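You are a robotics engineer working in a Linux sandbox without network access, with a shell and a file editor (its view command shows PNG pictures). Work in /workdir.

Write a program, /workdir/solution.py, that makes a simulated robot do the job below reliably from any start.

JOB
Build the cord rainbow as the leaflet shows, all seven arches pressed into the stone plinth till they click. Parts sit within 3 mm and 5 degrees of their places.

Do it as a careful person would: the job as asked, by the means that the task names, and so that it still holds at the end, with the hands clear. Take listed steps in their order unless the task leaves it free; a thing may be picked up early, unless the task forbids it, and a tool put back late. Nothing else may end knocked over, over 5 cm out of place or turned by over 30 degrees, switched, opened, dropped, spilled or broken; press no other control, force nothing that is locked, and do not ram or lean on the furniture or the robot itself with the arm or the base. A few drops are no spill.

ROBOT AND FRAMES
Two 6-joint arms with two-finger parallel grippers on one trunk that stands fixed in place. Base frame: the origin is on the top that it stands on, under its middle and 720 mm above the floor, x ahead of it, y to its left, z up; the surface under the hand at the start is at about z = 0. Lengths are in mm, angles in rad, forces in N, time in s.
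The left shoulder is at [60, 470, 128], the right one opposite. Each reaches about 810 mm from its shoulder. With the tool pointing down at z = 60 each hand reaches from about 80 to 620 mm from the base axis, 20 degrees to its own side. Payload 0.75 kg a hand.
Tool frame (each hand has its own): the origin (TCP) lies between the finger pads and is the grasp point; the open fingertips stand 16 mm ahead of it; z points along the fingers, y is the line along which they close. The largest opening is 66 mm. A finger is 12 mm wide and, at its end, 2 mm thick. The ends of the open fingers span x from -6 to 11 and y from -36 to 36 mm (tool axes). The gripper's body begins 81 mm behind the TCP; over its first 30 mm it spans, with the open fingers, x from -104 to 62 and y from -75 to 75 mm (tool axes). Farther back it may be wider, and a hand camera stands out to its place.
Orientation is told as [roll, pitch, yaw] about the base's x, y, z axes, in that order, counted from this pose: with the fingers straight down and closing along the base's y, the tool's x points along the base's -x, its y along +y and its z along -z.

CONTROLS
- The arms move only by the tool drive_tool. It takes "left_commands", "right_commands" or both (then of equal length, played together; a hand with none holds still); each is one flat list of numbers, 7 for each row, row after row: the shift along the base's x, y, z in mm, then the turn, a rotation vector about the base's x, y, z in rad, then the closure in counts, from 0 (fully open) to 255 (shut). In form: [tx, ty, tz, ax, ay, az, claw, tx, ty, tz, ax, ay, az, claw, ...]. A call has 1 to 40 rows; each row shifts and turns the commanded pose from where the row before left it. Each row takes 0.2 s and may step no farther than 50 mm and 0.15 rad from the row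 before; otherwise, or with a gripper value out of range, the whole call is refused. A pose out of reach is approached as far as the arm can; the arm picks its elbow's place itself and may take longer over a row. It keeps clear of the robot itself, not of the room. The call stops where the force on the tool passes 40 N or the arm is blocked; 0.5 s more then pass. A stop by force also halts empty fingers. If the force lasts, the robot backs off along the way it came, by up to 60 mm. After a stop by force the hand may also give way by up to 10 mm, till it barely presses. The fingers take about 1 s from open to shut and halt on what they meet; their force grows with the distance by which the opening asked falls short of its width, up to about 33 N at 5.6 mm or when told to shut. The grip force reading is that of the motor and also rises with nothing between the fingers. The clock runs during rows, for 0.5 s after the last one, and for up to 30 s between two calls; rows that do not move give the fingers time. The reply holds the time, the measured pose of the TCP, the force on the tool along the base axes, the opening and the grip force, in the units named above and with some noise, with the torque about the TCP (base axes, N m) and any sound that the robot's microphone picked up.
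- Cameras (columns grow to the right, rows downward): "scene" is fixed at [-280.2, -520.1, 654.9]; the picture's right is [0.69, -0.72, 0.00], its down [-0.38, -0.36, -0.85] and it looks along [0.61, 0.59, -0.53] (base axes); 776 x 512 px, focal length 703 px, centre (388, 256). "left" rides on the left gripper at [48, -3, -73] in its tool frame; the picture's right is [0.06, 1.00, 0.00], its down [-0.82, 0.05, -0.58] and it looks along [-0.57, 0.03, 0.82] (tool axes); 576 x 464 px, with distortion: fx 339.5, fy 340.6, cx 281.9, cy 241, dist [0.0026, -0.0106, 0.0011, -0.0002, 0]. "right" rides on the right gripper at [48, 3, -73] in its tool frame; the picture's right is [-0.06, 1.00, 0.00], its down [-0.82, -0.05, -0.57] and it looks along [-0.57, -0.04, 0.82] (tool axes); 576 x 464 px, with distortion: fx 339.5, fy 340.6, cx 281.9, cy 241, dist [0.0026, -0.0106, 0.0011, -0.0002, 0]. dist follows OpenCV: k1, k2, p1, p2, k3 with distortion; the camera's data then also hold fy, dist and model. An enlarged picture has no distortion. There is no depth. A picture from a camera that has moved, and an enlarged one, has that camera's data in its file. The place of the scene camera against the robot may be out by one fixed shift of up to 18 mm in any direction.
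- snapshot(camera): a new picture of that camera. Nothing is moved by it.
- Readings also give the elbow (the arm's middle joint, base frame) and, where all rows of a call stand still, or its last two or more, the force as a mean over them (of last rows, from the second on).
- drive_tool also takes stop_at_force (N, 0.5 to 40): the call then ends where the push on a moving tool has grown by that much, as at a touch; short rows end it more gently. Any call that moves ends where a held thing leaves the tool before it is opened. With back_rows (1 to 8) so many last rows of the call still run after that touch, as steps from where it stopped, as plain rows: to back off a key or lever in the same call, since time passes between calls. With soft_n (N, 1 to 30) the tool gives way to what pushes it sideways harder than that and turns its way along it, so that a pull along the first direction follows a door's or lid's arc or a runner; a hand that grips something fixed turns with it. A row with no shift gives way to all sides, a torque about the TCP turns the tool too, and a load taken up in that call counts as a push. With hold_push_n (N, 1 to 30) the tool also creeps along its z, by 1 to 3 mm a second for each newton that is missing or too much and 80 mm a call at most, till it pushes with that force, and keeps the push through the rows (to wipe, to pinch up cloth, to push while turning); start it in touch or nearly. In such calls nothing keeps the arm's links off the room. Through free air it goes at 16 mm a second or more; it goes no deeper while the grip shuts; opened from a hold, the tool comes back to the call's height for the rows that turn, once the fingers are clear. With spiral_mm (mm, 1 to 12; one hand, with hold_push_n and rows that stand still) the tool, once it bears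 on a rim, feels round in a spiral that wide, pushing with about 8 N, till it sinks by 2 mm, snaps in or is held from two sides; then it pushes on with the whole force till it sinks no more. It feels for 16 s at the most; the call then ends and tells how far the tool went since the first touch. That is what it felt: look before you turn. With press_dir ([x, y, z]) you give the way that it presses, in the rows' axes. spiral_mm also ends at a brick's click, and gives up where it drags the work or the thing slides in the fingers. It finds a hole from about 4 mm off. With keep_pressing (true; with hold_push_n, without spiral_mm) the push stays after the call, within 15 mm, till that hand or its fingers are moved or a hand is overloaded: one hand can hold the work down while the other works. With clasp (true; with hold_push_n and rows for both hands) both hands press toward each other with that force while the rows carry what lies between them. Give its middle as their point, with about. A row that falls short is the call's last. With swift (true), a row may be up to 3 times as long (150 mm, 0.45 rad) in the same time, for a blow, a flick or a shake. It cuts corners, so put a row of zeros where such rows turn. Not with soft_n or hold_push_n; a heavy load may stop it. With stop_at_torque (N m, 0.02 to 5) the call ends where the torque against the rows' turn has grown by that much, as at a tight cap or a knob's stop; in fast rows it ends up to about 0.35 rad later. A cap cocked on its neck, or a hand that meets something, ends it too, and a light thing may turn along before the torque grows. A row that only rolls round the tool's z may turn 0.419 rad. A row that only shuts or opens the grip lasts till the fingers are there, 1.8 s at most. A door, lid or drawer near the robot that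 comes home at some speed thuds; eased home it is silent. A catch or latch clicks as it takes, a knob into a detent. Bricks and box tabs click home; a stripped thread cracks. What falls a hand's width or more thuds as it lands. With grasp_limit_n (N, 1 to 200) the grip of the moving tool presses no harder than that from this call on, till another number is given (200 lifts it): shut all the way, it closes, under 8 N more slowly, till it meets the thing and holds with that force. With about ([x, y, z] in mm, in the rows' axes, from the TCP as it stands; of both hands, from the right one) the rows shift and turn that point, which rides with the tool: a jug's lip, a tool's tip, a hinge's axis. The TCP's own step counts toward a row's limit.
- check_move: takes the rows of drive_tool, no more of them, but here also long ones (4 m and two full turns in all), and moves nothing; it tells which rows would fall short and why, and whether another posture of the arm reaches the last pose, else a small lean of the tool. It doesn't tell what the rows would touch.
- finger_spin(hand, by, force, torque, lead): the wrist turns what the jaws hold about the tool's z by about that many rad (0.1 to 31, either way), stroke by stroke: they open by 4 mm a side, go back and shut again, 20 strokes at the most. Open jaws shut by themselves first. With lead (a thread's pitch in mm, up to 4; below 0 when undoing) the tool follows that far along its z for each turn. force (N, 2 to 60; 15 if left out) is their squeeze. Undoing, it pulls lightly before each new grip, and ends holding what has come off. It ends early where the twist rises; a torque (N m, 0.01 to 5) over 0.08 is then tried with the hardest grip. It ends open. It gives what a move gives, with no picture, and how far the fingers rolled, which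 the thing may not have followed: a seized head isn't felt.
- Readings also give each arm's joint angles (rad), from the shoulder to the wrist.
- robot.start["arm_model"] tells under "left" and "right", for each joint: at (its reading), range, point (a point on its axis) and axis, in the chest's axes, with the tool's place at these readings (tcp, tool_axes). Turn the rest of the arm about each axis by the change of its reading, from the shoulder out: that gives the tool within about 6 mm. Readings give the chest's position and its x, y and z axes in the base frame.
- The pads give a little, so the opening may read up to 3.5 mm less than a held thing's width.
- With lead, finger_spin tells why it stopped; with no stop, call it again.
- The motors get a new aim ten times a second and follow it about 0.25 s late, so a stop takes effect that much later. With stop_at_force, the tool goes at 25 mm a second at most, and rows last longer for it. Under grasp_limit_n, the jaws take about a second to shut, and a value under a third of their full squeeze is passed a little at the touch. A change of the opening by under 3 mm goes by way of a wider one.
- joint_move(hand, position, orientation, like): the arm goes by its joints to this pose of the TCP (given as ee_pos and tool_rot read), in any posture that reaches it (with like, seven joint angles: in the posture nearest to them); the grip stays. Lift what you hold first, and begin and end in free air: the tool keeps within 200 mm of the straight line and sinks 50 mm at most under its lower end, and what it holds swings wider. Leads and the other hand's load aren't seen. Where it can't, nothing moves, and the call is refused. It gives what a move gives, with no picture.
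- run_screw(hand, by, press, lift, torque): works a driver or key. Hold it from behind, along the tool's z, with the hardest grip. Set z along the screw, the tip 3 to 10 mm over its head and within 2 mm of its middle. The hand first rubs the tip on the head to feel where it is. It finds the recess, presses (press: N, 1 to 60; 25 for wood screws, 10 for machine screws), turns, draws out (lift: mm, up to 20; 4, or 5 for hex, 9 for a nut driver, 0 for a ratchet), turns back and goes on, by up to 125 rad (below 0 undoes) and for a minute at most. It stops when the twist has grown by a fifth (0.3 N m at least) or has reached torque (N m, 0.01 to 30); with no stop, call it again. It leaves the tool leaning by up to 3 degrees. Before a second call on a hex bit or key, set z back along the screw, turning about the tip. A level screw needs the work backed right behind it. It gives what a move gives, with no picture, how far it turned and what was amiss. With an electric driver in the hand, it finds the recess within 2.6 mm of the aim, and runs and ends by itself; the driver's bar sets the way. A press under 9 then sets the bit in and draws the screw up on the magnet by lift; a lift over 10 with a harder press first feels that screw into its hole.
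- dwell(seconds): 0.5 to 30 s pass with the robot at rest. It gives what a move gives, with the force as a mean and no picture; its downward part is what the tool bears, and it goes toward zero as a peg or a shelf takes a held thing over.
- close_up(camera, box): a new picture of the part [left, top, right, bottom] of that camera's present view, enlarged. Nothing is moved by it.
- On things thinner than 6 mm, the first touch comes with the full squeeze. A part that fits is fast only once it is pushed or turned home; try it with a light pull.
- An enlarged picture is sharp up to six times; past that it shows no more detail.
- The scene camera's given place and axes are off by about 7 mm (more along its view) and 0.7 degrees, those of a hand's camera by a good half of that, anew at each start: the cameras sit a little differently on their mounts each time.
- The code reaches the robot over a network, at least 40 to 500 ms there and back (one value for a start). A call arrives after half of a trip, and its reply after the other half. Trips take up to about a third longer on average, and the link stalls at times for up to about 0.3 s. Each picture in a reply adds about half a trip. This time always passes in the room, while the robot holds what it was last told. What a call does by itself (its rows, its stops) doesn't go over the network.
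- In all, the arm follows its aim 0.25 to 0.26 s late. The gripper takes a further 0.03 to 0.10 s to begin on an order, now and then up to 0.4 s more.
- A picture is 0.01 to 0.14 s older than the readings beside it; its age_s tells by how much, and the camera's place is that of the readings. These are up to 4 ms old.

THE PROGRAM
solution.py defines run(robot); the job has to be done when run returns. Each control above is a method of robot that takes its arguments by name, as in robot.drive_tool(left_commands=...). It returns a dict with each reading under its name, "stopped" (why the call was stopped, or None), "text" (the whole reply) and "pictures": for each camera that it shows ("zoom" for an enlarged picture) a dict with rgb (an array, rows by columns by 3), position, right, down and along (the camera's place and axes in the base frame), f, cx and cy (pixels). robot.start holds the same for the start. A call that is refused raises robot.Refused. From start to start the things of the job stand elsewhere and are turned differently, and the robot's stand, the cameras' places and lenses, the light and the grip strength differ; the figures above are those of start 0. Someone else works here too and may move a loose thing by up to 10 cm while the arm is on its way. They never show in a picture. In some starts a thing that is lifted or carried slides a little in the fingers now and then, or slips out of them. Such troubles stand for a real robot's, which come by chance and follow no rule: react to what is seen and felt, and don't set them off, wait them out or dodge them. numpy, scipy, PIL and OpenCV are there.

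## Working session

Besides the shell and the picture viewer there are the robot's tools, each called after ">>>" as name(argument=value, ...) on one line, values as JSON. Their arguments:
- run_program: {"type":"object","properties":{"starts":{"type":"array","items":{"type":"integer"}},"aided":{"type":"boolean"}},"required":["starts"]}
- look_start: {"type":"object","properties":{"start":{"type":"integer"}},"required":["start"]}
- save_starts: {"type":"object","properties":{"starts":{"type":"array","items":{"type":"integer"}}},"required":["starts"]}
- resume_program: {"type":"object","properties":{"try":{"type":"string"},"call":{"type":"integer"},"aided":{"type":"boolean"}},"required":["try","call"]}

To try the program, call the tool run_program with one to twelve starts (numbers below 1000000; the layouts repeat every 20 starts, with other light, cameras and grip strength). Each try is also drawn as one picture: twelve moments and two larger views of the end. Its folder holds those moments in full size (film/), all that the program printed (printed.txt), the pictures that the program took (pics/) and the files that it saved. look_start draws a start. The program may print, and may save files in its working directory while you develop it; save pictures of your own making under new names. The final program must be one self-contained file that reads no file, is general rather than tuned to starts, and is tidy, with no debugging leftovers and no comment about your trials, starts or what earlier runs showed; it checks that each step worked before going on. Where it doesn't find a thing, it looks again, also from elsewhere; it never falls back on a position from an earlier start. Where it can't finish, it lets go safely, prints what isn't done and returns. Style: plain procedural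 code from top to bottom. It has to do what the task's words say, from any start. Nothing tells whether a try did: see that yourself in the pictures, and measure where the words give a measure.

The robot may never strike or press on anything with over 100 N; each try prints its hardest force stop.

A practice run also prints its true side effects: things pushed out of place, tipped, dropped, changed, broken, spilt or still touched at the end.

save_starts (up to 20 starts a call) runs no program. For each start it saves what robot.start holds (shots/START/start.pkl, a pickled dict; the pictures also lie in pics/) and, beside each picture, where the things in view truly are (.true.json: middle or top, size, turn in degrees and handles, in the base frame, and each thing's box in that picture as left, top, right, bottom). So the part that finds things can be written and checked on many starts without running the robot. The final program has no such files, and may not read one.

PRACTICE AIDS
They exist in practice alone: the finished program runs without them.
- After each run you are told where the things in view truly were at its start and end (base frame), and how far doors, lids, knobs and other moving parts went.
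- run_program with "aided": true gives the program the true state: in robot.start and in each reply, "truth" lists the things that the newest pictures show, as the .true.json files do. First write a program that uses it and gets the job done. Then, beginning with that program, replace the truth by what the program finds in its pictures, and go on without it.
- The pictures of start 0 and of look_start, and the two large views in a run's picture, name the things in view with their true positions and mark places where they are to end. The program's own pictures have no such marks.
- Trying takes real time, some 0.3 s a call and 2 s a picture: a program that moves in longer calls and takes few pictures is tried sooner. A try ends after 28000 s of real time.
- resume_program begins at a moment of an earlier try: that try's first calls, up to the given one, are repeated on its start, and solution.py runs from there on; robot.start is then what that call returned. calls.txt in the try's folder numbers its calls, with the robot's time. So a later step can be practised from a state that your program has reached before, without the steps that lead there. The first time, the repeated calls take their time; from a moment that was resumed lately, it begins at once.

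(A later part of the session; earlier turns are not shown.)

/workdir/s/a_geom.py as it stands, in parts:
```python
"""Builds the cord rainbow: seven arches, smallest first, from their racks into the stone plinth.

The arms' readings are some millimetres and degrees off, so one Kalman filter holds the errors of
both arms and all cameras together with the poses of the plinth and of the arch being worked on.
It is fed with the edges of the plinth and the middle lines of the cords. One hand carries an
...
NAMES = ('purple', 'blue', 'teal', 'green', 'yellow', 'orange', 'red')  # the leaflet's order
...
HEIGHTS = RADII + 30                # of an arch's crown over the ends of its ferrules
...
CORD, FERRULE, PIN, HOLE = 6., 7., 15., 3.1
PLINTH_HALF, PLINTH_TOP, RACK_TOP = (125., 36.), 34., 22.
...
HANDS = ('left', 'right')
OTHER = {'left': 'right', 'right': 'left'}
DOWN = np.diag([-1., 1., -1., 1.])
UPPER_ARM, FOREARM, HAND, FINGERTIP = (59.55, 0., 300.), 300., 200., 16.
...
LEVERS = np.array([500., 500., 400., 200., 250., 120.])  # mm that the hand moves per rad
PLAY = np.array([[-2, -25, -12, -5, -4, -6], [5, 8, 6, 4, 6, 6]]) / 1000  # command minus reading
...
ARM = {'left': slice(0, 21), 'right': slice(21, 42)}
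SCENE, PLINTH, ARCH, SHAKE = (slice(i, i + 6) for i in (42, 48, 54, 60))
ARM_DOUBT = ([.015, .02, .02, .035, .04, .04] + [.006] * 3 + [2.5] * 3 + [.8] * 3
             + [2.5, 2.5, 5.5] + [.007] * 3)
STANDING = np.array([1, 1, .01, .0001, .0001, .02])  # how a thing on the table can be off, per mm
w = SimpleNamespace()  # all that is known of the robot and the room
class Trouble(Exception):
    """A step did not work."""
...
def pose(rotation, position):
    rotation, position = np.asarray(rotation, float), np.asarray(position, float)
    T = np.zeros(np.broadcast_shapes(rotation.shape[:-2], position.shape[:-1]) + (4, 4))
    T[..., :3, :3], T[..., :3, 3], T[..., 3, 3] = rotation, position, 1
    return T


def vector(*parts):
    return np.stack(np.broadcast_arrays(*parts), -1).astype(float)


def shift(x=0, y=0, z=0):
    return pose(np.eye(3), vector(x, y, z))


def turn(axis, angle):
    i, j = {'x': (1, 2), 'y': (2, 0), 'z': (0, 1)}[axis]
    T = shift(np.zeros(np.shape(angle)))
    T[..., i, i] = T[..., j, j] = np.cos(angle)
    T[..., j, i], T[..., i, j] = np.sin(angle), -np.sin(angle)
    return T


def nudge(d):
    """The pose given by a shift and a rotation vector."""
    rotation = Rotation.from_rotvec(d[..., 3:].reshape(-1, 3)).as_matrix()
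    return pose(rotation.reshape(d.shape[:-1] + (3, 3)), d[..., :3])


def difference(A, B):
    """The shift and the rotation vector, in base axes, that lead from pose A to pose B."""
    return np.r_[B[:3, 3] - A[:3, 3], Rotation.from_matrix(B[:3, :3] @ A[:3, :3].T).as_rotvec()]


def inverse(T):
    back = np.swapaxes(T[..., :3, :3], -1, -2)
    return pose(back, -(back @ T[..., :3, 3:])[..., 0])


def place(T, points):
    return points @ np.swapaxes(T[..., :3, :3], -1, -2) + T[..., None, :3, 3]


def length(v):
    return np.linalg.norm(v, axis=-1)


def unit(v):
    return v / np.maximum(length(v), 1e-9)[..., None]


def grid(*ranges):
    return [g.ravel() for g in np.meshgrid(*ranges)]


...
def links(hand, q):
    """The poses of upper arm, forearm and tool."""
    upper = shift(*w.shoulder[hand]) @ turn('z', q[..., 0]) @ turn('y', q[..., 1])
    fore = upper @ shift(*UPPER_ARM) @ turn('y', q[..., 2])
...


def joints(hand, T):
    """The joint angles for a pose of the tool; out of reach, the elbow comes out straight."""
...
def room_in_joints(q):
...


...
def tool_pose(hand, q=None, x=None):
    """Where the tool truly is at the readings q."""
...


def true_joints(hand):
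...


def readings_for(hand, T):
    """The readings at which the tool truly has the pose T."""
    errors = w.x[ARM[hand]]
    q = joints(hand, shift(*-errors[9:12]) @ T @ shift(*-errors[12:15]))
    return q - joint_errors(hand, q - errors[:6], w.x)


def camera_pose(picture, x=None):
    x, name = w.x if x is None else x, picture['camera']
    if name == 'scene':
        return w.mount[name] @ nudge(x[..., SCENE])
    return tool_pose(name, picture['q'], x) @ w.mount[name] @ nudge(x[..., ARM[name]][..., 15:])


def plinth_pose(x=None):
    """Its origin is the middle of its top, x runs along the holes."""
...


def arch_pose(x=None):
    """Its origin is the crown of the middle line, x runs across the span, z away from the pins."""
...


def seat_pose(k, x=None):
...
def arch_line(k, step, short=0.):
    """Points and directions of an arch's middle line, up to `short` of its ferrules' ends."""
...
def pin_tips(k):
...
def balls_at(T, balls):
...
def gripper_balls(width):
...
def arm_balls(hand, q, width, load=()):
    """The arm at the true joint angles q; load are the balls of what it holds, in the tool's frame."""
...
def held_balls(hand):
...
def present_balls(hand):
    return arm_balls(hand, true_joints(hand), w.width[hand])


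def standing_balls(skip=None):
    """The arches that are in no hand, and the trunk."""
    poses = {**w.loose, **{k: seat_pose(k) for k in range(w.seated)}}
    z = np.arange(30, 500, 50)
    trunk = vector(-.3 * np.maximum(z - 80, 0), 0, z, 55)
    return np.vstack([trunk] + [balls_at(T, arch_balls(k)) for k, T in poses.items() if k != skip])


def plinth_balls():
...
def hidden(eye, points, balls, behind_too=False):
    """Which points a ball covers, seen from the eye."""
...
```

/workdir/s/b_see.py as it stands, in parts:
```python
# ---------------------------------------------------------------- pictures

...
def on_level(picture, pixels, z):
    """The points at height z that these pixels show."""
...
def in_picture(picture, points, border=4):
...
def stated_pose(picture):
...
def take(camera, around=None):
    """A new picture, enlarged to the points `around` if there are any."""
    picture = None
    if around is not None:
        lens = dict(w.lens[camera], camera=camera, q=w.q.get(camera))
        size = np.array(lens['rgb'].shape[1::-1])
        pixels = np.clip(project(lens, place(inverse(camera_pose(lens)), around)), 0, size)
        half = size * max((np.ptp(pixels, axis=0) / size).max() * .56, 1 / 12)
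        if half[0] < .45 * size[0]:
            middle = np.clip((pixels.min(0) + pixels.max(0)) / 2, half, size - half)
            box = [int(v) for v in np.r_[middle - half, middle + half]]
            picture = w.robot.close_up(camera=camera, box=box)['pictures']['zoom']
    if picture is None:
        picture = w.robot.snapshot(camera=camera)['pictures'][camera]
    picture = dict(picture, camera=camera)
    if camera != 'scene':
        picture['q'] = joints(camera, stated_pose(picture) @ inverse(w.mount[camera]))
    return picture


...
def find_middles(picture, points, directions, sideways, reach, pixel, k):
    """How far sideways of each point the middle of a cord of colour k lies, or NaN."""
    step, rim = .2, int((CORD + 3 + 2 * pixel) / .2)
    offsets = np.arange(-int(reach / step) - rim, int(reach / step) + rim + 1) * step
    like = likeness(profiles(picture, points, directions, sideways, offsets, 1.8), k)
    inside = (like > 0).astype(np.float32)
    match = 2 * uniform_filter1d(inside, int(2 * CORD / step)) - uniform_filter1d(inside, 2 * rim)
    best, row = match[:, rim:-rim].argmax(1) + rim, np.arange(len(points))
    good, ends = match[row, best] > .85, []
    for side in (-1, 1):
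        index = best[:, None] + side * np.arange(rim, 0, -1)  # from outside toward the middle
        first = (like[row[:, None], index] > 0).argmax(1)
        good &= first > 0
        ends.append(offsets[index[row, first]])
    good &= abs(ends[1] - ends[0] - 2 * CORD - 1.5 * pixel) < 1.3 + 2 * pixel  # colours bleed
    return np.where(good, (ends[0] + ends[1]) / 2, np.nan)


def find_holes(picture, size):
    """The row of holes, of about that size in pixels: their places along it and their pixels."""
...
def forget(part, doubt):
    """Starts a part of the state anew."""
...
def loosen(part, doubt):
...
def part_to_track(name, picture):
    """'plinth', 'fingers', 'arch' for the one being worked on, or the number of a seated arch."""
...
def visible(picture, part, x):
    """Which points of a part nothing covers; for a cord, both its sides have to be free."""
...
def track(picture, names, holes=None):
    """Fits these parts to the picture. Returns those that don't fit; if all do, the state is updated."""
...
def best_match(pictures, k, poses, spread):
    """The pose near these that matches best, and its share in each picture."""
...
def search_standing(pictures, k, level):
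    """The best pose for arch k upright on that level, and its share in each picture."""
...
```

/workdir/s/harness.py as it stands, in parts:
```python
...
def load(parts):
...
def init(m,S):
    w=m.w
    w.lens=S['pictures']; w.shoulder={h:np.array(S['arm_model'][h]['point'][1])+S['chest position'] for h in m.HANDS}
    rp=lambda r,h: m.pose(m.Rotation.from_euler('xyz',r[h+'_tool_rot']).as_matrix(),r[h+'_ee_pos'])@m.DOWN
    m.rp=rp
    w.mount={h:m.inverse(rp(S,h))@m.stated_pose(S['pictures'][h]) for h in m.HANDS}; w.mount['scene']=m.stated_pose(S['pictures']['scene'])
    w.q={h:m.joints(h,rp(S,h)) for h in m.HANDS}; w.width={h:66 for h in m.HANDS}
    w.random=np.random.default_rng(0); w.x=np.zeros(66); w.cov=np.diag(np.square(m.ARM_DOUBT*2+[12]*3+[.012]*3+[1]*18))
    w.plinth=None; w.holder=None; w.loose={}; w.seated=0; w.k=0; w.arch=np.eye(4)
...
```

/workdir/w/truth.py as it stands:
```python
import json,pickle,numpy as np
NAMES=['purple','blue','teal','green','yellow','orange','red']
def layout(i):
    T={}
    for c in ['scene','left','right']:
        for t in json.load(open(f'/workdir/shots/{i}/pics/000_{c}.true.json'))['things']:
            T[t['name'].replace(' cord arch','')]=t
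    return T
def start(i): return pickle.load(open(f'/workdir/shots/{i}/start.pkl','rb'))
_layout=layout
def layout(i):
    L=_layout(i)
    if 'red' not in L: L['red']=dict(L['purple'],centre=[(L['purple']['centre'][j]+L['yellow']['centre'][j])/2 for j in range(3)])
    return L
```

View /workdir/w/a.png

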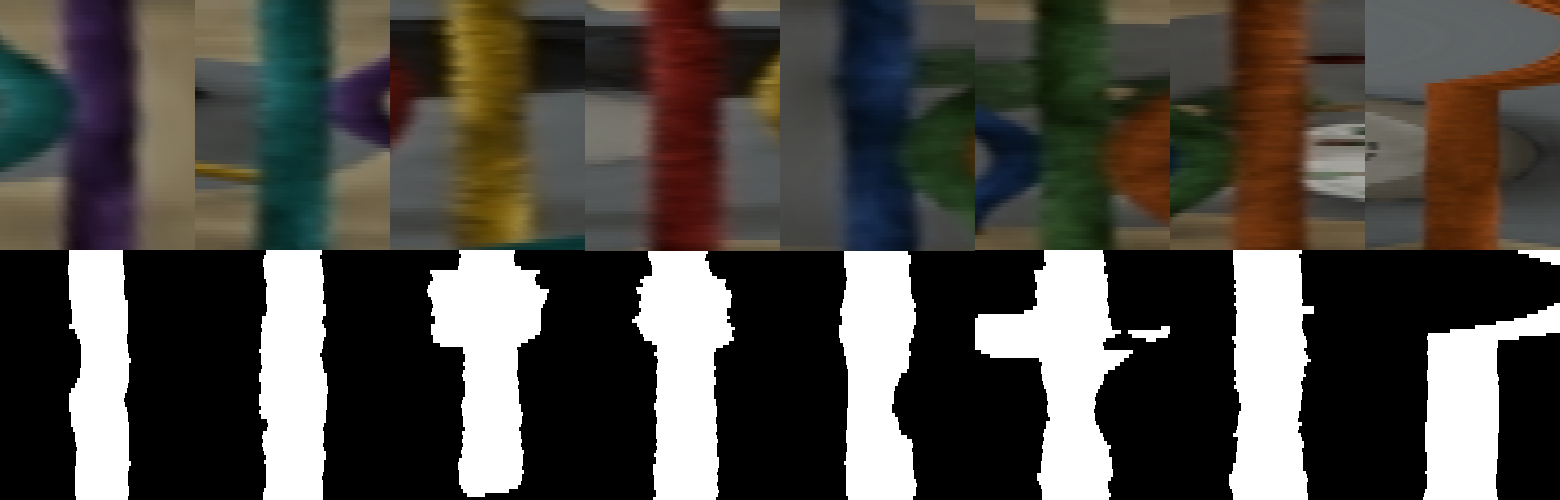

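```bash
cd /workdir/s; python3 - <<'E'
s=open('b_see.py').read()
s=s.replace("good &= abs(ends[1] - ends[0] - 2 * CORD - 1.5 * pixel) < 1.3 + 2 * pixel  # colours bleed","good &= abs(ends[1] - ends[0] - 1.9 * CORD) < 1 + 2.3 * pixel")
s=s.replace("match[row, best] > .85","match[row, best] > .8")
s=s.replace("""    picture = dict(picture, camera=camera)
    if camera != 'scene':
        picture['q'] = joints(camera, stated_pose(picture) @ inverse(w.mount[camera]))
    return picture
""","""    return dict(picture, camera=camera, q=joints(camera, stated_pose(picture) @ inverse(w.mount[camera])))
""").replace("q=w.q.get(camera)","q=w.q[camera]")
open('b_see.py','w').write(s)
s=open('a_geom.py').read()
s=s.replace("""    if name == 'scene':
        return w.mount[name] @ nudge(x[..., SCENE])
""","")
s=s.replace("SCENE, PLINTH, ARCH, SHAKE = (slice(i, i + 6) for i in (42, 48, 54, 60))","PLINTH, ARCH, SHAKE = slice(42, 48), slice(48, 54), slice(54, 60)")
s=s.replace("both arms and all cameras","both arms and their cameras")
s=s.replace('''def standing_balls(skip=None):''','''def standing_balls(skip=None):''')
s=s.replace("""def readings_for(hand, T):""","""def readings_for(hand, T):""")
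s=s.replace("""    return arm_balls(hand, true_joints(hand), w.width[hand])
""","""    return arm_balls(hand, true_joints(hand), w.width[hand])
""")
open('a_geom.py','w').write(s)
s=open('harness.py').read()
s=s.replace("np.zeros(66)","np.zeros(60)").replace("+[12]*3+[.012]*3","").replace("; w.mount['scene']=m.stated_pose(S['pictures']['scene'])","")
open('harness.py','w').write(s)
E
cat > c_plan.py <<'E'
# ---------------------------------------------------------------- planning

MARGIN = 22.        # kept from everything on the way
CANOPY = 165.       # no arch stands higher; an empty hand travels above it
TIP_MIDDLE = 3.     # of the pads, along the tool's x
PICK_WIDTH = 22.    # opening of the fingers between the arches of a rack
HOVER = HEIGHTS * .25 + 46  # an arch this far above its seat is clear of the one below


def travel(a, b):
    return length((a - b) * LEVERS)


def obstacles(hand, skip=None):
    other = OTHER[hand]
    arm = arm_balls(other, true_joints(other), w.width[other], held_balls(other))
    return np.vstack([standing_balls(skip), plinth_balls(), arm + (0, 0, 0, 15)])


def gap(balls, others):
    """For each stack of balls, its least distance from the others."""
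    nearest = (cdist(balls[..., :3].reshape(-1, 3), others[:, :3]) - others[:, 3]).min(1)
    return (nearest.reshape(balls.shape[:-1]) - balls[..., 3]).min(-1)


def clearance(hand, q, others, floor):
    """For each posture, the room to the obstacles, to the floor and to where leaflets may lean."""
    balls = arm_balls(hand, q, w.width[hand], held_balls(hand))
    x, _, z, radius = np.moveaxis(balls, -1, 0)
    return vector(gap(balls, others), (z - radius).min(-1) - floor,
                  (np.maximum(345 + .35 * z - x, z - 265) - radius).min(-1))


def plan_route(hand, goal, skip=None):
    """Postures that lead to the goal clear of everything, by two other postures at most."""
    start, others = true_joints(hand), obstacles(hand, skip)
    floor = RACK_TOP if w.holder == hand else CANOPY
    at_ends = clearance(hand, np.array([start, goal]), others, floor) - 2
    known = {}

    def free(i, j):
        if (i, j) not in known:
            q = np.linspace(nodes[i], nodes[j], int(travel(nodes[i], nodes[j]) / 15) + 2)
            from_start, from_goal = (at + travel(q, end)[:, None] * (.15, .3, 0)
                                     for at, end in zip(at_ends, (start, goal)))
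            need = np.minimum(np.minimum(from_start, from_goal), MARGIN)
            known[i, j] = all((clearance(hand, q[part], others, floor) >= need[part]).all()
                              for part in (np.s_[len(q) // 2 % 4::4], np.s_[:]))
        return known[i, j]

    nodes = np.array([start, goal])
    if free(0, 1):
        return [goal]
    for spread in (50, 110):
        share = np.clip(w.random.uniform(-.4, 1.4, (400, 1)), 0, 1)
        vias = start + share * (goal - start) + spread * (w.random.normal(size=(400, 6)) - (0, 1, 0, 0, 0, 0)) / LEVERS
        vias = vias[room_in_joints(vias) > 0]
        vias = vias[(clearance(hand, vias, others, floor) >= np.minimum(MARGIN, (MARGIN, MARGIN, at_ends[:, 2].min()))).all(1)]
        nodes, known = np.vstack([start, goal, vias[:120]]), {}
        far = travel(nodes[:, None], nodes)
        cost = far[0][:, None] + far + far[1] + 40 * (far > 0)
        checked = 0
        for i, j in zip(*np.unravel_index(np.argsort(cost, axis=None), cost.shape)):
            if min(i, j) > 1 and free(0, i) and free(j, 1):
                checked += 1
                if i == j or free(i, j):
                    return [nodes[i], goal] if i == j else [nodes[i], nodes[j], goal]
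                if checked > 150:
                    break
    raise Trouble(f'no free way for the {hand} hand')


def plan_view(hand, points, distances, slopes, unlike=(), across=None, extra=None, roll=.5):
    """A posture from which the hand's camera sees the points, from another side than the places
    `unlike` and not along the direction `across`. extra are balls that will be in the way."""
    n, centre, uniform = 6000, (points.min(0) + points.max(0)) / 2, w.random.uniform
    upside_down = np.array([[0, -1, 0, 0], [-1, 0, 0, 0], [0, 0, -1, 0], [0, 0, 0, 1.]])
    cameras = (shift(*centre) @ turn('z', uniform(-np.pi, np.pi, n)) @ turn('y', np.pi / 2 - uniform(*slopes, n))
               @ shift(z=uniform(*distances, n)) @ upside_down @ turn('z', w.random.normal(0, roll, n))
               @ turn('x', uniform(-.4, .2, n)))
    tools = cameras @ inverse(w.mount[hand])
    q, tips = joints(hand, tools), tools[:, :3, 3]
    good = (room_in_joints(q) > .1) & (tips[:, 0] > 70) & (tips[:, 2] > CANOPY + 35) & (abs(tips[:, 1]) < 520)
    q, cameras = q[good], cameras[good]
    eyes = cameras[:, :3, 3]
    framed = in_picture(w.lens[hand], place(inverse(cameras), points), 15)
    cost = .25 * travel(q, true_joints(hand)) + 1000 * (1 - framed.mean(1))
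    for eye in unlike:
        angle = np.arccos(np.clip(unit(eyes - centre) @ unit(eye - centre), -1, 1))
        cost += 600 * np.maximum(1 - angle / .8, 0)
    if across is not None:
        cost += 1500 * np.maximum(abs(unit((eyes - centre)[:, :2]) @ across[:2]) - .75, 0)
    extra = np.zeros((0, 4)) if extra is None else extra
    others, best = np.vstack([obstacles(hand), extra]), (np.inf, None)
    covers = np.vstack([others[others[:, 2] > CANOPY - 60][:, :4], standing_balls(w.k)])
    for i in np.argsort(cost)[:400]:
        if cost[i] > best[0]:
            break
        if (clearance(hand, q[i], others, CANOPY) > MARGIN + 8).all():
            own = balls_at(links(hand, q[i])[2], gripper_balls(66)) + (0, 0, 0, 2)
            total = cost[i] + 700 * hidden(eyes[i], points, np.vstack([covers, own])).mean()
            best = min(best, (total, i), key=lambda pair: pair[0])
    if best[1] is None:
        raise Trouble(f'no place to look from for the {hand} hand')
    return q[best[1]]


def plan_grasp(k, arch, hands=HANDS):
    """The hand, the tool's pose in the arch's frame and the side (0 or pi) that the arch turns to
    the plinth, such that it can be taken from where it is and be seated, leaning as little as may be."""
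    pitch, roll, flip, depth, side = grid(np.radians(np.arange(-30, 31, 6)), np.radians(np.arange(-30, 31, 5)),
                                          (0, np.pi), (7.5, 5.5), (0, np.pi))
    grips = turn('y', pitch) @ turn('x', roll) @ DOWN @ turn('z', flip) @ shift(-TIP_MIDDLE, 0, depth - FINGERTIP)
    picks, seats = arch @ grips, seat_pose(k) @ turn('z', side) @ grips
    steps = np.array([picks, seats, picks @ shift(z=-45), shift(z=35) @ picks, shift(z=HOVER[k]) @ seats])
    around_pick = np.vstack([standing_balls(k), plinth_balls()])
    options = []
    for hand in hands:
        q = joints(hand, steps)
        room = room_in_joints(q).min(0)
        cost = (100 * (pitch ** 2 + 1.5 * roll ** 2) + 4 * (7.5 - depth) + 150 * np.maximum(.3 - room, 0)
                + abs(q[0, :, 5] - q[1, :, 5]) + abs(q[:2, :, 5]).sum(0))
        good = np.flatnonzero(room > -.1)
        good = good[np.argsort(cost[good])[:300]]
        if len(good):
            at_pick = gap(arm_balls(hand, q[0, good], PICK_WIDTH), around_pick)
            at_seat = gap(arm_balls(hand, q[1, good], 2 * CORD - 1), standing_balls(k))
            total = cost[good] + 5 * np.maximum(7 - at_pick, 0) + 12 * np.maximum(1.5 - at_seat, 0)
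            i = good[total.argmin()]
            w.last_grasp = (np.degrees([pitch[i], roll[i]]), depth[i], room[i], at_pick[total.argmin()], at_seat[total.argmin()], total.min())
            options.append((total.min(), hand, grips[i], side[i], w.last_grasp))
    if not options:
        raise Trouble(f'no hand reaches both the {NAMES[k]} arch and its seat')
    best = min(options, key=lambda option: option[0])
    w.last_grasp = best[4]
    return best[1:4]


def clear_of(hand, T, direction, least, skip=None):
    """The nearest pose beyond `least` in that direction where the hand has room, as far as it reaches."""
    poses = pose(np.eye(3), np.outer(least + np.arange(0, 130, 10), direction)) @ T
    q = joints(hand, poses)
    reached = max(1, int(np.cumprod(room_in_joints(q) > -.1).sum()))
    room = clearance(hand, q[:reached], obstacles(hand, skip), 0)[:, 0]
    return poses[np.argmax(np.minimum(room, MARGIN) - .2 * np.arange(reached))]


E
cat > d_move.py <<'E'
# ---------------------------------------------------------------- moving

def read_pose(reply, hand):
    return pose(Rotation.from_euler('xyz', reply[hand + '_tool_rot']).as_matrix(), reply[hand + '_ee_pos']) @ DOWN


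def note(reply):
    for hand in HANDS:
        w.q[hand], w.width[hand] = joints(hand, read_pose(reply, hand)), reply[hand + '_width']
    w.clicked |= any(line.startswith('heard') and 'snap' in line for line in reply['text'].splitlines())


def drive(hand, aims, still=1):
    """Commands these joint angles, one in each row."""
    rows, poses = [], links(hand, np.vstack([w.aim[hand], *aims]))[2]
    for a, b in zip(poses, poses[1:]):
        step = difference(a, b)
        parts = int(max(length(step[:3]) / 48, length(step[3:]) / .145)) + 1
        rows += [np.r_[step / parts, w.claw[hand]]] * parts
    rows += [np.r_[np.zeros(6), w.claw[hand]]] * still
    w.aim[hand] = np.vstack([w.aim[hand], *aims])[-1]
    for first in range(0, len(rows), 40):
        reply = w.robot.drive_tool(**{hand + '_commands': np.ravel(rows[first:first + 40]).tolist()})
        note(reply)
        if reply['stopped']:
            w.aim[hand] = w.q[hand] + w.play[hand].mean(0)
            raise Trouble(f'the {hand} hand was stopped: {reply["stopped"]}')


def follow(hand, path, learn=False):
    """Moves through these readings. Friction holds each joint till its command is some way ahead,
    so that play is added; short free moves teach how wide it is."""
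    (low, high), at, aim, aims = w.play[hand], w.q[hand], w.aim[hand], []
    way = np.zeros(6)
    for q in path:
        moves = abs(q - at) * LEVERS > .35
        way = np.where(moves, np.sign(q - at), way)
        aim, at = np.where(moves, q + np.where(way > 0, high, low), aim), np.where(moves, q, at)
        aims.append(aim)
    drive(hand, aims)
    if learn:
        lag, usual = aim - w.q[hand], PLAY[1] - PLAY[0]
        low, high = low + .6 * (way < 0) * (lag - low), high + .6 * (way > 0) * (lag - high)
        width = np.clip(high - low, .5 * usual, 1.3 * usual)
        w.play[hand] = np.array([np.where(way > 0, high - width, low), np.where(way > 0, high, low + width)])


def eased(rows):
    t = np.linspace(0, 1, int(np.ceil(rows)) + 1)[1:]
    return t - np.sin(2 * np.pi * t) / (4 * np.pi)


def go(hand, goal, skip=None):
    """Travels to the true joint angles `goal`, round whatever is in the way."""
    at, path, speed = true_joints(hand), [], 25 if w.holder == hand else 35
    for q in plan_route(hand, goal, skip):
        poses = links(hand, np.linspace(at, q, 8))[2]
        steps = np.array([difference(a, b) for a, b in zip(poses, poses[1:])])
        rows = 1 + np.maximum(length(steps[:, :3]) / speed, length(steps[:, 3:]) / .1).sum()
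        path += [readings_for(hand, T) for T in links(hand, at + np.outer(eased(rows), q - at))[2]]
        at = q
    follow(hand, path)
    loosen(ARM[hand], [.0005] * 6 + [0] * 15)


def straight(hand, T, speed=8., learn=True):
    """Moves the tool along a line, by about `speed` mm in a row."""
    start = tool_pose(hand)
    step = difference(start, T)
    if room_in_joints(joints(hand, T)) < -.2:
        raise Trouble(f'the {hand} hand does not reach there')
    path = []
    for t in eased(max(length(step[:3]) / speed, length(step[3:]) * 150 / speed, 2)):
        part = nudge(t * step)
        path.append(readings_for(hand, pose(part[:3, :3] @ start[:3, :3], start[:3, 3] + part[:3, 3])))
    follow(hand, path, learn)


def settle(hand, T, tolerance, tries=5):
    """Corrects till the fingertips are within the tolerance of where the pose T has them."""
    for _ in range(tries):
        step = difference(tool_pose(hand), T)
        if max(length(step[:3]), 60 * length(step[3:])) < tolerance:
            break
        straight(hand, T)


def open_to(hand, width):
    claw = int(np.clip(255 - 3.82 * width, 0, 255))
    if claw != w.claw[hand]:
        rows = 2 + abs(claw - w.claw[hand]) // 50
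        w.claw[hand] = claw
        drive(hand, [], rows)


def park(hand):
    goal = joints(hand, shift(250, .92 * w.shoulder[hand][1], 330) @ DOWN)
    if travel(goal, true_joints(hand)) > 60:
        go(hand, goal)


def look_from(hand, points, *view, **options):
    open_to(hand, 66)
    go(hand, plan_view(hand, points, *view, **options))


E
cat > e_task.py <<'E'
# ---------------------------------------------------------------- finding the things

def patch(x, y, z=PLINTH_TOP, half=110):
    return vector(*grid((x - half, x, x + half), (y - half, y, y + half)), z)


def plinth_points():
    return place(plinth_pose(), vector(*grid(np.linspace(-125, 125, 7), (-36, 0, 36)), 0))


def holes_in(picture):
    eye = camera_pose(picture)[:3, 3]
    distance = 1.2 * eye[2] if w.plinth is None else length(eye - plinth_pose()[:3, 3])
    return find_holes(picture, 2 * HOLE * picture['f'] / distance)


def spot_plinth(picture):
    """Looks for the plinth anywhere in the picture: by its holes, or by the arches in it."""
    before = w.plinth, w.x.copy(), w.cov.copy()
    if w.seated:
        k, holes = w.seated - 1, None
        T, share = search_standing([picture], k, PLINTH_TOP)
        if share[0] < .5:
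            return False
        w.plinth = T @ shift(z=-HEIGHTS[k])
        forget(PLINTH, 3 * STANDING)
    else:
        holes = holes_in(picture)
        if holes is None:
            return False
        along, middle = np.polyfit(holes[0], on_level(picture, holes[1], PLINTH_TOP), 1)
        w.plinth = shift(*middle) @ turn('z', np.arctan2(along[1], along[0]))
        forget(PLINTH, 25 * STANDING)
    if before[0] is not None and w.plinth[:3, 0] @ before[0][:3, 0] < 0:
        w.plinth = w.plinth @ turn('z', np.pi)
    if track(picture, plinth_parts(), holes):
        w.plinth, w.x, w.cov = before
        return False
    return True


def plinth_parts():
    return ['plinth', w.seated - 1] if w.seated else ['plinth']


def find_plinth(hands):
    spots = [(270, 90), (280, -40), (290, 230), (400, 30), (180, 100), (300, -180), (300, 350)]
    if w.plinth is not None:
        spots = [plinth_pose()[:2, 3]] * 2 + spots
    eyes = []
    for x, y in spots:
        for hand in sorted(hands, key=lambda hand: abs(y - w.shoulder[hand][1])):
            try:
                look_from(hand, patch(x, y), (340, 450), (.7, 1.4), unlike=eyes[-1:])
            except Trouble:
                continue
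            picture = take(hand)
            eyes.append(camera_pose(picture)[:3, 3])
            if spot_plinth(picture):
                w.pictures.append(picture)
                return
    raise Trouble('the plinth is not to be found')


def calibrate(hand):
    """Learns the errors of an arm and its camera from views of the plinth and of its own fingers."""
    park(OTHER[hand])
    eyes, pictures = [], []
    for _ in range(9):
        look_from(hand, plinth_points(), (270, 420), (.55, 1.4), unlike=eyes[-3:], roll=.9)
        picture = take(hand)
        eyes.append(camera_pose(picture)[:3, 3])
        if not track(picture, ['plinth'], holes_in(picture)) or spot_plinth(picture):
            pictures.append(picture)
            w.pictures.append(picture)
        else:
            find_plinth([hand])
        # in the mean of several pictures only the fingers stay sharp
        if len(pictures) >= 4 and not track(dict(picture, rgb=np.mean([p['rgb'] for p in pictures], 0)), ['fingers']):
            return
    raise Trouble(f'the {hand} camera could not be calibrated')


def spot_arches(pictures, wanted, enough):
    """Notes those of the wanted arches that the pictures show upright in a rack; returns the rest."""
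    missing = []
    for k in wanted:
        T, shares = search_standing(pictures, k, RACK_TOP)
        if shares.max() > .6 and shares[shares > .3].sum() > enough:
            w.loose[k] = T
        else:
            missing.append(k)
    return missing


def find_arches(wanted, pictures):
    wanted = spot_arches(pictures, wanted, 1.3) if pictures else wanted
    spots = [(260, 300), (280, -190), (300, 430), (280, -60), (180, 210), (280, -300), (380, 250), (380, -150)]
    for x, y in 2 * spots:
        if not wanted:
            return
        hand = 'left' if y > 0 else 'right'
        park(OTHER[hand])
        look_from(hand, patch(x, y, 70), (330, 450), (.7, 1.3), unlike=[camera_pose(p)[:3, 3] for p in pictures[-3:]])
        pictures = pictures[-9:] + [take(hand)]
        wanted = spot_arches(pictures, wanted, 1.3)
    if wanted:
        raise Trouble('not to be found: ' + ', '.join(NAMES[k] for k in wanted))


# ---------------------------------------------------------------- taking an arch

def arch_points(k, T):
    return place(T, arch_line(k, HEIGHTS[k] / 7)[0])


def check_standing(picture):
    """Measures the arch in its rack; if the rack has been moved, notes where it is now."""
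    if not track(picture, ['arch']):
        w.loose[w.k] = arch_pose()
        return True
    return False


def pick(k):
    """Takes arch k by its crown and draws it out of the rack. Returns the side it turns to the plinth."""
    hand = plan_grasp(k, w.loose[k])[0]
    park(OTHER[hand])
    look_from(hand, arch_points(k, w.loose[k]), (220, 340), (.7, 1.2), across=w.loose[k][:3, 0])
    picture, before = take(hand), w.loose[k]
    if spot_arches([picture], [k], .6):
        find_arches(list(w.loose), [picture])
        raise Trouble(f'the {NAMES[k]} arch was not where it had been seen')
    if length(w.loose[k][:3, 3] - before[:3, 3]) > 15:
        spot_arches([picture], [other for other in w.loose if other != k], .6)
    w.arch = w.loose[k]
    forget(ARCH, [3, 3, .5, .01, .005, .06])
    if not check_standing(picture):
        raise Trouble(f'the {NAMES[k]} arch could not be measured')
    _, grip, side = plan_grasp(k, arch_pose(), [hand])
    open_to(hand, PICK_WIDTH)
    above = clear_of(hand, arch_pose() @ grip, -(arch_pose() @ grip)[:3, 2], 40, skip=k)
    go(hand, joints(hand, above))
    settle(hand, above, 2.5, 2)
    for back, tolerance in ((18, 1.5), (0, 1.2)):
        if not check_standing(take(hand)):
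            straight(hand, above)
            raise Trouble(f'the {NAMES[k]} arch has moved')
        settle(hand, arch_pose() @ grip @ shift(z=-back), tolerance)
    open_to(hand, 0)
    if not holds(hand):
        open_to(hand, PICK_WIDTH)
        straight(hand, above)
        raise Trouble(f'the fingers missed the {NAMES[k]} arch')
    held = inverse(tool_pose(hand)) @ arch_pose()
    held[1, 3] = 0
    w.holder, w.arch = hand, held
    del w.loose[k]
    forget(ARCH, [1.5, 1, 1.5, .04, .03, .02])
    straight(hand, shift(z=PIN + 5) @ tool_pose(hand), 4, learn=False)
    straight(hand, clear_of(hand, tool_pose(hand), (0, 0, 1), 12))
    return side


def holds(hand):
    return 8 < w.width[hand] < 15


# ---------------------------------------------------------------- seating an arch

def over_seat(k, side, height):
    """The tool's pose that has the held arch this high above its seat."""
    return shift(z=height) @ seat_pose(k) @ turn('z', side) @ inverse(w.arch @ nudge(w.x[ARCH]))


def pins_off(k, side):
    """How far the worse pin is beside its hole, and the heights of both over the plinth."""
    tips = place(inverse(plinth_pose() @ turn('z', side)) @ arch_pose(), pin_tips(k))
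    return length((tips - pin_tips(k))[:, :2]).max(), tips[:, 2]


def watch(hand, k, side, unlike=()):
    """Sends the free hand to where it sees the plinth and the arch over it."""
    points = np.vstack([plinth_points()[::2]] + [arch_points(k, shift(z=z) @ seat_pose(k)) for z in (PIN, HOVER[k])])
    coming = [arm_balls(hand, joints(hand, over_seat(k, side, z)), 12) for z in (0, HOVER[k])]
    look_from(OTHER[hand], points, (300, 480), (.4, .9), unlike, plinth_pose()[:3, 0], np.vstack(coming))


def check_plinth(hand):
    picture = take(hand)
    if track(picture, plinth_parts()) and not spot_plinth(picture):
        find_plinth([hand])


def check_held(hand, k):
    """Measures the held arch against the plinth. Returns whether both were as they were thought to be."""
    if not holds(hand):
        raise Trouble(f'the {NAMES[k]} arch has slipped out')
    loosen(ARCH, [.3] * 3 + [.004] * 3)
    picture = take(OTHER[hand], np.vstack([plinth_points(), arch_points(k, arch_pose())]))
    if not track(picture, plinth_parts() + ['arch']):
        return True
    if track(picture, plinth_parts()):
        check_plinth(OTHER[hand])
    if track(picture, ['arch']):
        T, share = best_match([picture], k, np.repeat(arch_pose()[None], 25, 0), np.array([8, 1, 5, .15, .25, .04]))
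        if share[0] < .4:
            raise Trouble(f'the held {NAMES[k]} arch is not to be seen')
        w.arch = inverse(tool_pose(hand)) @ T
        forget(ARCH, [3, 1.5, 3, .08, .05, .03])
        track(picture, ['arch'])
    return False


def measure_held(hand, k, side):
    """Measures the held arch from two sides, and from the hand that holds it."""
    agreeing = 0
    for _ in range(6):
        agreeing = agreeing + 1 if check_held(hand, k) else 1
        if agreeing == 2:
            track(take(hand), ['arch'])
            return
        watch(hand, k, side, [tool_pose(OTHER[hand])[:3, 3]])
    raise Trouble(f'the held {NAMES[k]} arch could not be measured')


def lower_pins(hand, k, side):
    """Steers the pins into their holes from just above. Returns whether both went in."""
    for number in range(10):
        off, heights = pins_off(k, side)
        if heights.min() < 3.5 and off < .6 + .06 * number:
            break
        straight(hand, over_seat(k, side, PIN + max(heights.mean() - 3, min(heights.mean(), 2))), 2)
    for depth in (3, 6):
        straight(hand, over_seat(k, side, PIN - depth), 1.5, learn=False)
    off, heights = pins_off(k, side)
    return off < 2.5 and heights.max() < -2.5


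def press(hand, seated, beyond):
    """Pushes the tool down past the pose `seated` till the arch clicks, then eases off."""
    for depth in range(3, beyond + 1, 4):
        straight(hand, shift(z=-depth) @ seated, 3, learn=False)
        if w.clicked:
            break
    drive(hand, [w.q[hand] + w.play[hand].mean(0)])


def insert(hand, k, side):
    watch(hand, k, side)
    check_plinth(OTHER[hand])
    go(hand, joints(hand, over_seat(k, side, HOVER[k])))
    measure_held(hand, k, side)
    for _ in range(5):
        settle(hand, over_seat(k, side, max(pins_off(k, side)[1].mean(), 8) + PIN), 2, 3)
        straight(hand, over_seat(k, side, PIN + 8))
        if not check_held(hand, k):
            measure_held(hand, k, side)
            continue
        w.clicked = False
        if lower_pins(hand, k, side):
            press(hand, over_seat(k, side, 0), 19)
            return
        straight(hand, shift(z=10) @ tool_pose(hand), 3)
        measure_held(hand, k, side)
    raise Trouble(f'the pins of the {NAMES[k]} arch did not go in')


def let_go(hand):
    w.arch, w.holder = arch_pose(), None
    forget(ARCH, [.5, .5, 3, .02, .02, .01])
    open_to(hand, PICK_WIDTH)
    straight(hand, clear_of(hand, tool_pose(hand), -tool_pose(hand)[:3, 2], 35), learn=False)


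def height_over_seat(hand, k):
    """How far the higher leg stands over its seat, as this hand's camera sees it."""
    w.arch = seat_pose(k)
    forget(ARCH, [.4, .4, 4, .015, .03, .005])
    if track(take(hand, np.vstack([plinth_points(), arch_points(k, w.arch)])), plinth_parts() + ['arch']):
        return np.inf
    return pins_off(k, 0)[1].max() + PIN


def build(k):
    w.k = k
    for _ in range(6):
        try:
            if not w.holder:
                side = pick(k)
            hand = w.holder
            insert(hand, k, side)
            let_go(hand)
            height = height_over_seat(OTHER[hand], k)
            print(NAMES[k], 'clicked', w.clicked, 'height', height)
            w.seated = k + 1
            return
        except Trouble as trouble:
            print(trouble)
            if w.holder and not holds(w.holder):
                raise
    raise Trouble(f'the {NAMES[k]} arch could not be seated')


def set_up(robot):
    start = robot.start
    w.robot, w.lens, w.random = robot, start['pictures'], np.random.default_rng(1)
    w.shoulder = {hand: np.add(start['arm_model'][hand]['point'][1], start['chest position']) for hand in HANDS}
    w.mount = {hand: inverse(read_pose(start, hand)) @ stated_pose(w.lens[hand]) for hand in HANDS}
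    w.q, w.width, w.clicked = {}, {}, False
    note(start)
    w.aim, w.play, w.claw = dict(w.q), dict.fromkeys(HANDS, PLAY), dict.fromkeys(HANDS, 0)
    w.x, w.cov = np.zeros(60), np.diag(np.square(2 * ARM_DOUBT + [1] * 18))
    w.plinth, w.arch, w.holder, w.k = None, np.eye(4), None, 0
    w.loose, w.seated, w.pictures = {}, 0, []


def run(robot):
    set_up(robot)
    try:
        park('right')
        find_plinth(HANDS)
        for hand in HANDS:
            calibrate(hand)
        find_arches(range(7), w.pictures)
        for k in range(7):
            build(k)
    except Trouble as trouble:
        print(f'Not done: {trouble}; {w.seated} of 7 arches are seated.')
    for hand in HANDS:
        park(hand)
E
cat > tplan.py <<'E'
from harness import *
import time,sys
from truth import layout,start
m=load(['a_geom','b_see','c_plan','d_move','e_task']); w=m.w
class R:
    def __init__(s,S): s.start=S
def fake_follow(hand,path,learn=False):
    w.q[hand]=path[-1]; w.rows+=len(path)+3.5
m.follow=fake_follow
def fake_open(hand,width): w.width[hand]=max(width,11)
m.open_to=fake_open
pr=m.plan_route
def plan_route(*a):
    r=pr(*a); w.vias+=str(len(r)-1); return r
m.plan_route=plan_route
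for i in map(int,sys.argv[1:]):
    S=start(i); L=layout(i); m.set_up(R(S)); w.rows=0; w.vias=''; t0=time.time()
    tp=lambda n,z: m.shift(L[n]['centre'][0],L[n]['centre'][1],z)@m.turn('z',np.radians(L[n].get('yaw',0)))
    try:
        m.park('right'); m.look_from('left',m.patch(270,90),(340,450),(.7,1.4)); w.plinth=tp('stone plinth',34)
        for h in m.HANDS:
            m.park(m.OTHER[h]); eyes=[]
            for _ in range(4): m.look_from(h,m.plinth_points(),(270,420),(.55,1.4),unlike=eyes[-3:],roll=.9); eyes.append(m.tool_pose(h)[:3,3])
    except m.Trouble as e: print('CAL',e)
    w.loose={k:tp(m.NAMES[k],22+m.HEIGHTS[k]) for k in range(7)}
    out=[]
    for k in range(7):
        w.k=k; w.vias=''; s=''
        try:
            h,grip,side=m.plan_grasp(k,w.loose[k]); g=w.last_grasp; s=f'{h[0].upper()}{g[0][0]:.0f},{g[0][1]:.0f} d{g[1]:.0f} r{g[2]:.2f} c{g[3]:.0f},{g[4]:.0f}'
            m.park(m.OTHER[h]); A=w.loose[k]
            m.look_from(h,m.arch_points(k,A),(220,340),(.7,1.2),across=A[:3,0]); m.open_to(h,22)
            above=m.clear_of(h,A@grip,-(A@grip)[:3,2],40,skip=k); m.go(h,m.joints(h,above)); m.straight(h,A@grip); m.open_to(h,0)
            w.holder=h; w.arch=m.inverse(grip); del w.loose[k]
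            m.straight(h,m.shift(z=20)@m.tool_pose(h)); m.straight(h,m.clear_of(h,m.tool_pose(h),(0,0,1),12))
            m.watch(h,k,side); o=m.OTHER[h]; cam=lambda:(m.tool_pose(o)@w.mount[o])[:3,3]; e1=cam()
            m.go(h,m.joints(h,m.over_seat(k,side,m.HOVER[k])))
            def vis():
                pic=dict(w.lens[o],camera=o,q=w.q[o]); return int(100*m.visible(pic,m.part_to_track('arch',pic),w.x).mean())
            v1=vis(); m.watch(h,k,side,[e1]); e2=cam(); v2=vis(); m.straight(h,m.over_seat(k,side,23)); v3=vis()
            c=m.seat_pose(k)[:3,3]; s+=f' a{np.degrees(np.arccos(m.unit(e1-c)@m.unit(e2-c))):.0f} v{v1},{v2},{v3}'
            m.straight(h,m.over_seat(k,side,0)); m.let_go(h)
        except m.Trouble as e:
            s+=' !!'+str(e); w.holder=None; w.loose.pop(k,0)
            for h in m.HANDS: w.q[h]=m.joints(h,m.shift(250,.92*w.shoulder[h][1],330)@m.DOWN)
        w.seated=k+1; out.append(s+' '+w.vias)
    print(i,'%.0fs sim %.0fs cpu'%(w.rows*.2,time.time()-t0),' | '.join(out),flush=True)
E
export OMP_NUM_THREADS=1 OPENBLAS_NUM_THREADS=1; (python3 tplan.py 0 2 4 6 8 10 12 14 16 18 > p0.txt 2>&1 &) ; python3 tplan.py 1 3 5 7 9 11 13 15 17 19 > p1.txt 2>&1; sleep 10; cat p0.txt p1.txt
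```

```text
0 292s sim 31s cpu L0,5 d6 r0.41 c6,86 a47 v79,65,62 001010 | R0,0 d8 r0.51 c8,3 a47 v82,70,65 001021 | L0,0 d8 r0.43 c33,3 a35 v87,83,76 000010 | R0,0 d8 r0.38 c9,3 a39 v91,85,74 001020 | L0,-5 d8 r0.44 c12,2 a41 v91,86,79 001020 | R0,5 d8 r0.37 c145,2 a35 v91,90,80 000010 | L0,-10 d8 r0.42 c195,1 a44 v93,91,81 001010
2 298s sim 42s cpu L0,5 d8 r0.55 c4,131 a46 v62,72,72 001010 | R0,0 d8 r0.31 c9,3 a47 v85,75,70 001020 | L0,0 d8 r0.51 c33,3 a46 v85,83,78 001010 | R0,5 d8 r0.31 c12,2 a44 v89,88,82 000020 | L0,0 d8 r0.38 c8,3 a48 v88,91,83 001020 | R0,10 d8 r0.30 c202,1 a49 v92,92,87 001010 | L0,-5 d8 r0.32 c226,2 a47 v92,88,80 000011
4 285s sim 36s cpu L0,5 d6 r0.45 c6,55 a36 v79,72,72 001020 | R-24,5 d8 r0.35 c12,2 a42 v82,73,65 101020 | L0,0 d8 r0.47 c33,3 a31 v87,85,80 000010 | R-24,10 d8 r0.34 c15,1 a42 v88,82,73 101020 | L0,0 d8 r0.33 c9,3 a42 v91,88,82 000020 | L-12,-20 d6 r0.36 c70,1 a44 v93,93,82 011010 | L0,-5 d8 r0.33 c171,2 a43 v93,93,86 010010
6 286s sim 38s cpu L0,5 d8 r0.64 c4,119 a44 v75,68,65 001010 | R0,15 d6 r0.38 c20,3 a44 v85,80,75 001020 | L0,0 d8 r0.63 c33,3 a38 v87,87,81 001010 | R0,20 d6 r0.41 c23,2 a40 v89,88,79 001020 | L0,0 d8 r0.51 c9,3 a45 v91,87,81 000020 | R0,20 d6 r0.22 c166,2 a39 v92,93,82 001010 | L0,0 d8 r0.39 c258,3 a39 v93,92,84 000010
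8 296s sim 46s cpu L0,5 d6 r0.66 c6,112 a40 v79,75,75 001010 | R-30,15 d6 r0.17 c19,2 a44 v80,82,78 010010 | L0,0 d8 r0.66 c33,3 a28 v89,85,74 001010 | R-30,20 d6 r0.15 c22,2 a56 v88,89,82 001020 | L0,0 d8 r0.54 c9,3 a34 v89,91,82 001020 | L0,-15 d6 r0.35 c120,3 a47 v92,86,86 011000 | L0,0 d8 r0.42 c212,3 a34 v93,93,85 010010
10 291s sim 40s cpu L0,5 d6 r0.67 c6,139 a36 v79,72,68 000010 | L-24,-5 d8 r0.30 c4,2 a45 v82,82,73 000020 | L0,0 d8 r0.65 c33,3 a37 v87,85,74 001010 | L-18,0 d8 r0.31 c8,3 a44 v89,89,77 001020 | L0,0 d8 r0.53 c9,3 a34 v91,89,84 011020 | L0,-5 d8 r0.32 c156,2 a52 v92,92,79 011010 | L0,0 d8 r0.42 c241,3 a34 v93,93,86 000010
12 285s sim 42s cpu L0,5 d6 r0.72 c6,126 a45 v68,75,75 001010 | L-24,-5 d8 r0.25 c4,1 a50 v78,78,73 001020 | L0,0 d8 r0.69 c33,3 a44 v85,87,80 001010 | L-18,0 d8 r0.32 c8,3 a48 v85,86,79 001020 | L0,0 d8 r0.57 c9,3 a53 v88,89,81 011020 | L0,0 d8 r0.38 c108,3 a46 v89,87,83 001010 | L0,0 d8 r0.45 c220,3 a28 v93,85,83 010010
14 298s sim 48s cpu L0,5 d6 r0.35 c6,104 a76 v68,65,62 001012 | R0,0 d8 r0.54 c9,3 a66 v78,73,68 001021 | L6,0 d8 r0.32 c33,3 a83 v85,83,78 101011 | R0,0 d8 r0.46 c9,3 a47 v86,86,79 000020 | L12,0 d8 r0.32 c8,2 a76 v88,87,77 001021 | R0,0 d8 r0.33 c117,3 a45 v90,91,82 001010 | L18,0 d8 r0.30 c179,2 a80 v79,81,77 001011
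16 281s sim 35s cpu L0,5 d8 r0.59 c4,96 a48 v72,65,62 000010 | L-6,-15 d6 r0.31 c-3,2 a39 v87,82,78 000020 | L0,0 d8 r0.65 c33,3 a40 v89,83,76 000010 | L-12,-5 d8 r0.29 c4,2 a45 v91,86,77 001020 | L0,0 d8 r0.54 c9,3 a47 v92,89,78 011020 | L0,-5 d8 r0.48 c130,2 a47 v92,92,83 011010 | L0,0 d8 r0.42 c194,3 a47 v92,85,85 100010
18 292s sim 39s cpu L0,5 d8 r0.40 c4,106 a74 v62,55,51 001012 | R0,0 d8 r0.37 c9,3 a49 v78,80,75 001020 | L-6,5 d8 r0.39 c41,2 a76 v81,81,74 001011 | R-6,0 d8 r0.41 c8,3 a49 v83,89,83 000021 | L12,-5 d8 r0.39 c12,1 a78 v88,86,78 001021 | R-12,0 d8 r0.43 c118,3 a42 v90,79,84 001010 | L-18,5 d8 r0.31 c163,2 a88 v91,79,80 001012
1 288s sim 38s cpu L0,5 d6 r0.51 c6,128 a44 v82,62,58 001010 | R0,5 d8 r0.39 c12,2 a44 v82,78,75 001020 | L0,0 d8 r0.53 c33,3 a34 v87,81,74 001010 | R-6,5 d8 r0.32 c12,2 a49 v88,91,82 001020 | L0,0 d8 r0.40 c8,3 a44 v91,89,79 001020 | R-6,10 d8 r0.30 c185,1 a36 v92,91,79 001010 | L0,-5 d8 r0.40 c264,2 a43 v93,87,81 000010
3 293s sim 36s cpu L0,5 d6 r0.58 c6,101 a60 v58,55,51 001011 | R0,0 d8 r0.42 c8,3 a73 v78,78,70 001022 | L0,0 d8 r0.45 c33,3 a42 v81,83,80 001010 | R-6,0 d8 r0.43 c9,3 a72 v83,80,74 000021 | L0,0 d8 r0.32 c9,3 a50 v88,88,78 001021 | R-6,-5 d8 r0.34 c122,2 a81 v90,88,78 001011 | L-6,0 d8 r0.34 c204,3 a42 v82,59,75 000010
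5 295s sim 34s cpu L0,5 d6 r0.51 c6,94 a63 v58,55,51 001010 | R0,0 d8 r0.54 c9,3 a45 v80,80,78 101020 | L0,0 d8 r0.44 c33,3 a32 v81,85,78 001010 | R0,0 d8 r0.42 c9,3 a41 v88,89,82 000020 | L0,-5 d8 r0.34 c13,2 a42 v88,89,82 001020 | R0,5 d8 r0.39 c132,2 a47 v91,91,84 001010 | L-6,-5 d8 r0.33 c184,2 a33 v90,60,80 000010
7 295s sim 37s cpu L0,5 d6 r0.62 c6,117 a48 v68,79,79 001020 | R0,10 d8 r0.33 c16,1 a46 v82,78,75 001020 | L0,0 d8 r0.58 c33,3 a48 v83,87,83 001000 | R0,15 d6 r0.34 c19,3 a49 v88,91,85 001020 | L0,0 d8 r0.47 c9,3 a46 v88,88,83 001020 | R12,15 d6 r0.28 c143,1 a47 v90,79,84 000010 | L0,0 d8 r0.34 c177,3 a42 v92,90,81 000010
9 291s sim 45s cpu L0,5 d6 r0.60 c6,90 a34 v72,75,75 001010 | R-24,5 d8 r0.29 c11,2 a47 v75,82,75 001021 | L0,0 d8 r0.61 c33,3 a37 v87,85,80 001010 | R-30,5 d8 r0.34 c11,2 a52 v86,88,82 001021 | L0,0 d8 r0.49 c9,3 a47 v89,89,82 001020 | L-6,-15 d6 r0.32 c90,2 a36 v93,90,80 011010 | L0,0 d8 r0.37 c212,3 a27 v93,91,80 010010
11 298s sim 44s cpu L0,5 d6 r0.62 c6,152 a46 v72,75,75 000010 | L-24,-10 d8 r0.24 c0,1 a47 v85,82,73 011110 | L0,0 d8 r0.68 c33,3 a45 v85,87,83 001010 | L-18,-5 d8 r0.32 c4,2 a47 v89,85,76 011010 | L0,0 d8 r0.57 c9,3 a45 v91,88,81 111020 | L0,-5 d8 r0.34 c149,2 a42 v93,91,80 011010 | L0,0 d8 r0.45 c220,3 a47 v93,81,84 000010
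13 291s sim 40s cpu L0,5 d6 r0.58 c5,39 a41 v75,72,62 001010 | R-24,5 d8 r0.30 c12,2 a37 v82,75,68 001020 | L0,0 d8 r0.59 c33,3 a42 v87,81,76 001010 | R-24,10 d8 r0.31 c15,1 a41 v88,86,77 001010 | L0,0 d8 r0.47 c9,3 a40 v91,86,77 001020 | L0,-5 d8 r0.32 c79,2 a50 v93,90,79 001010 | L0,0 d8 r0.34 c208,3 a39 v93,92,80 010010
15 290s sim 51s cpu L-18,5 d6 r0.29 c5,109 a38 v68,75,75 001010 | R-24,0 d8 r0.37 c8,3 a47 v78,82,80 001020 | L18,-10 d6 r0.30 c15,2 a41 v80,85,80 001010 | R-30,5 d8 r0.35 c11,2 a51 v88,88,83 001020 | L24,-10 d6 r0.28 c15,1 a50 v86,87,77 001020 | R-30,-5 d8 r0.33 c151,2 a53 v87,91,82 001020 | L-24,20 d6 r0.35 c243,1 a99 v92,91,80 001012
17 300s sim 38s cpu L12,5 d8 r0.41 c4,86 a46 v68,62,58 001010 | R0,0 d8 r0.52 c10,3 a44 v85,78,75 001020 | L-18,-5 d8 r0.37 c22,2 a38 v85,83,72 001010 | R0,0 d8 r0.51 c8,3 a47 v89,82,76 001020 | L-24,-5 d8 r0.35 c11,2 a47 v91,91,83 011011 | R0,0 d8 r0.39 c133,3 a47 v92,91,81 001010 | L-24,-10 d8 r0.30 c166,1 a46 v93,91,82 000010
19 293s sim 37s cpu L6,5 d8 r0.51 c4,133 a46 v68,68,68 001010 | R0,15 d6 r0.34 c21,3 a44 v87,80,75 000020 | L0,0 d8 r0.58 c34,3 a47 v87,85,78 001010 | R0,20 d6 r0.37 c22,2 a42 v89,91,86 001010 | L0,0 d8 r0.46 c9,3 a46 v91,89,82 001010 | R0,25 d6 r0.38 c182,1 a44 v92,93,86 001010 | L0,0 d8 r0.34 c211,3 a40 v92,91,79 000010
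```

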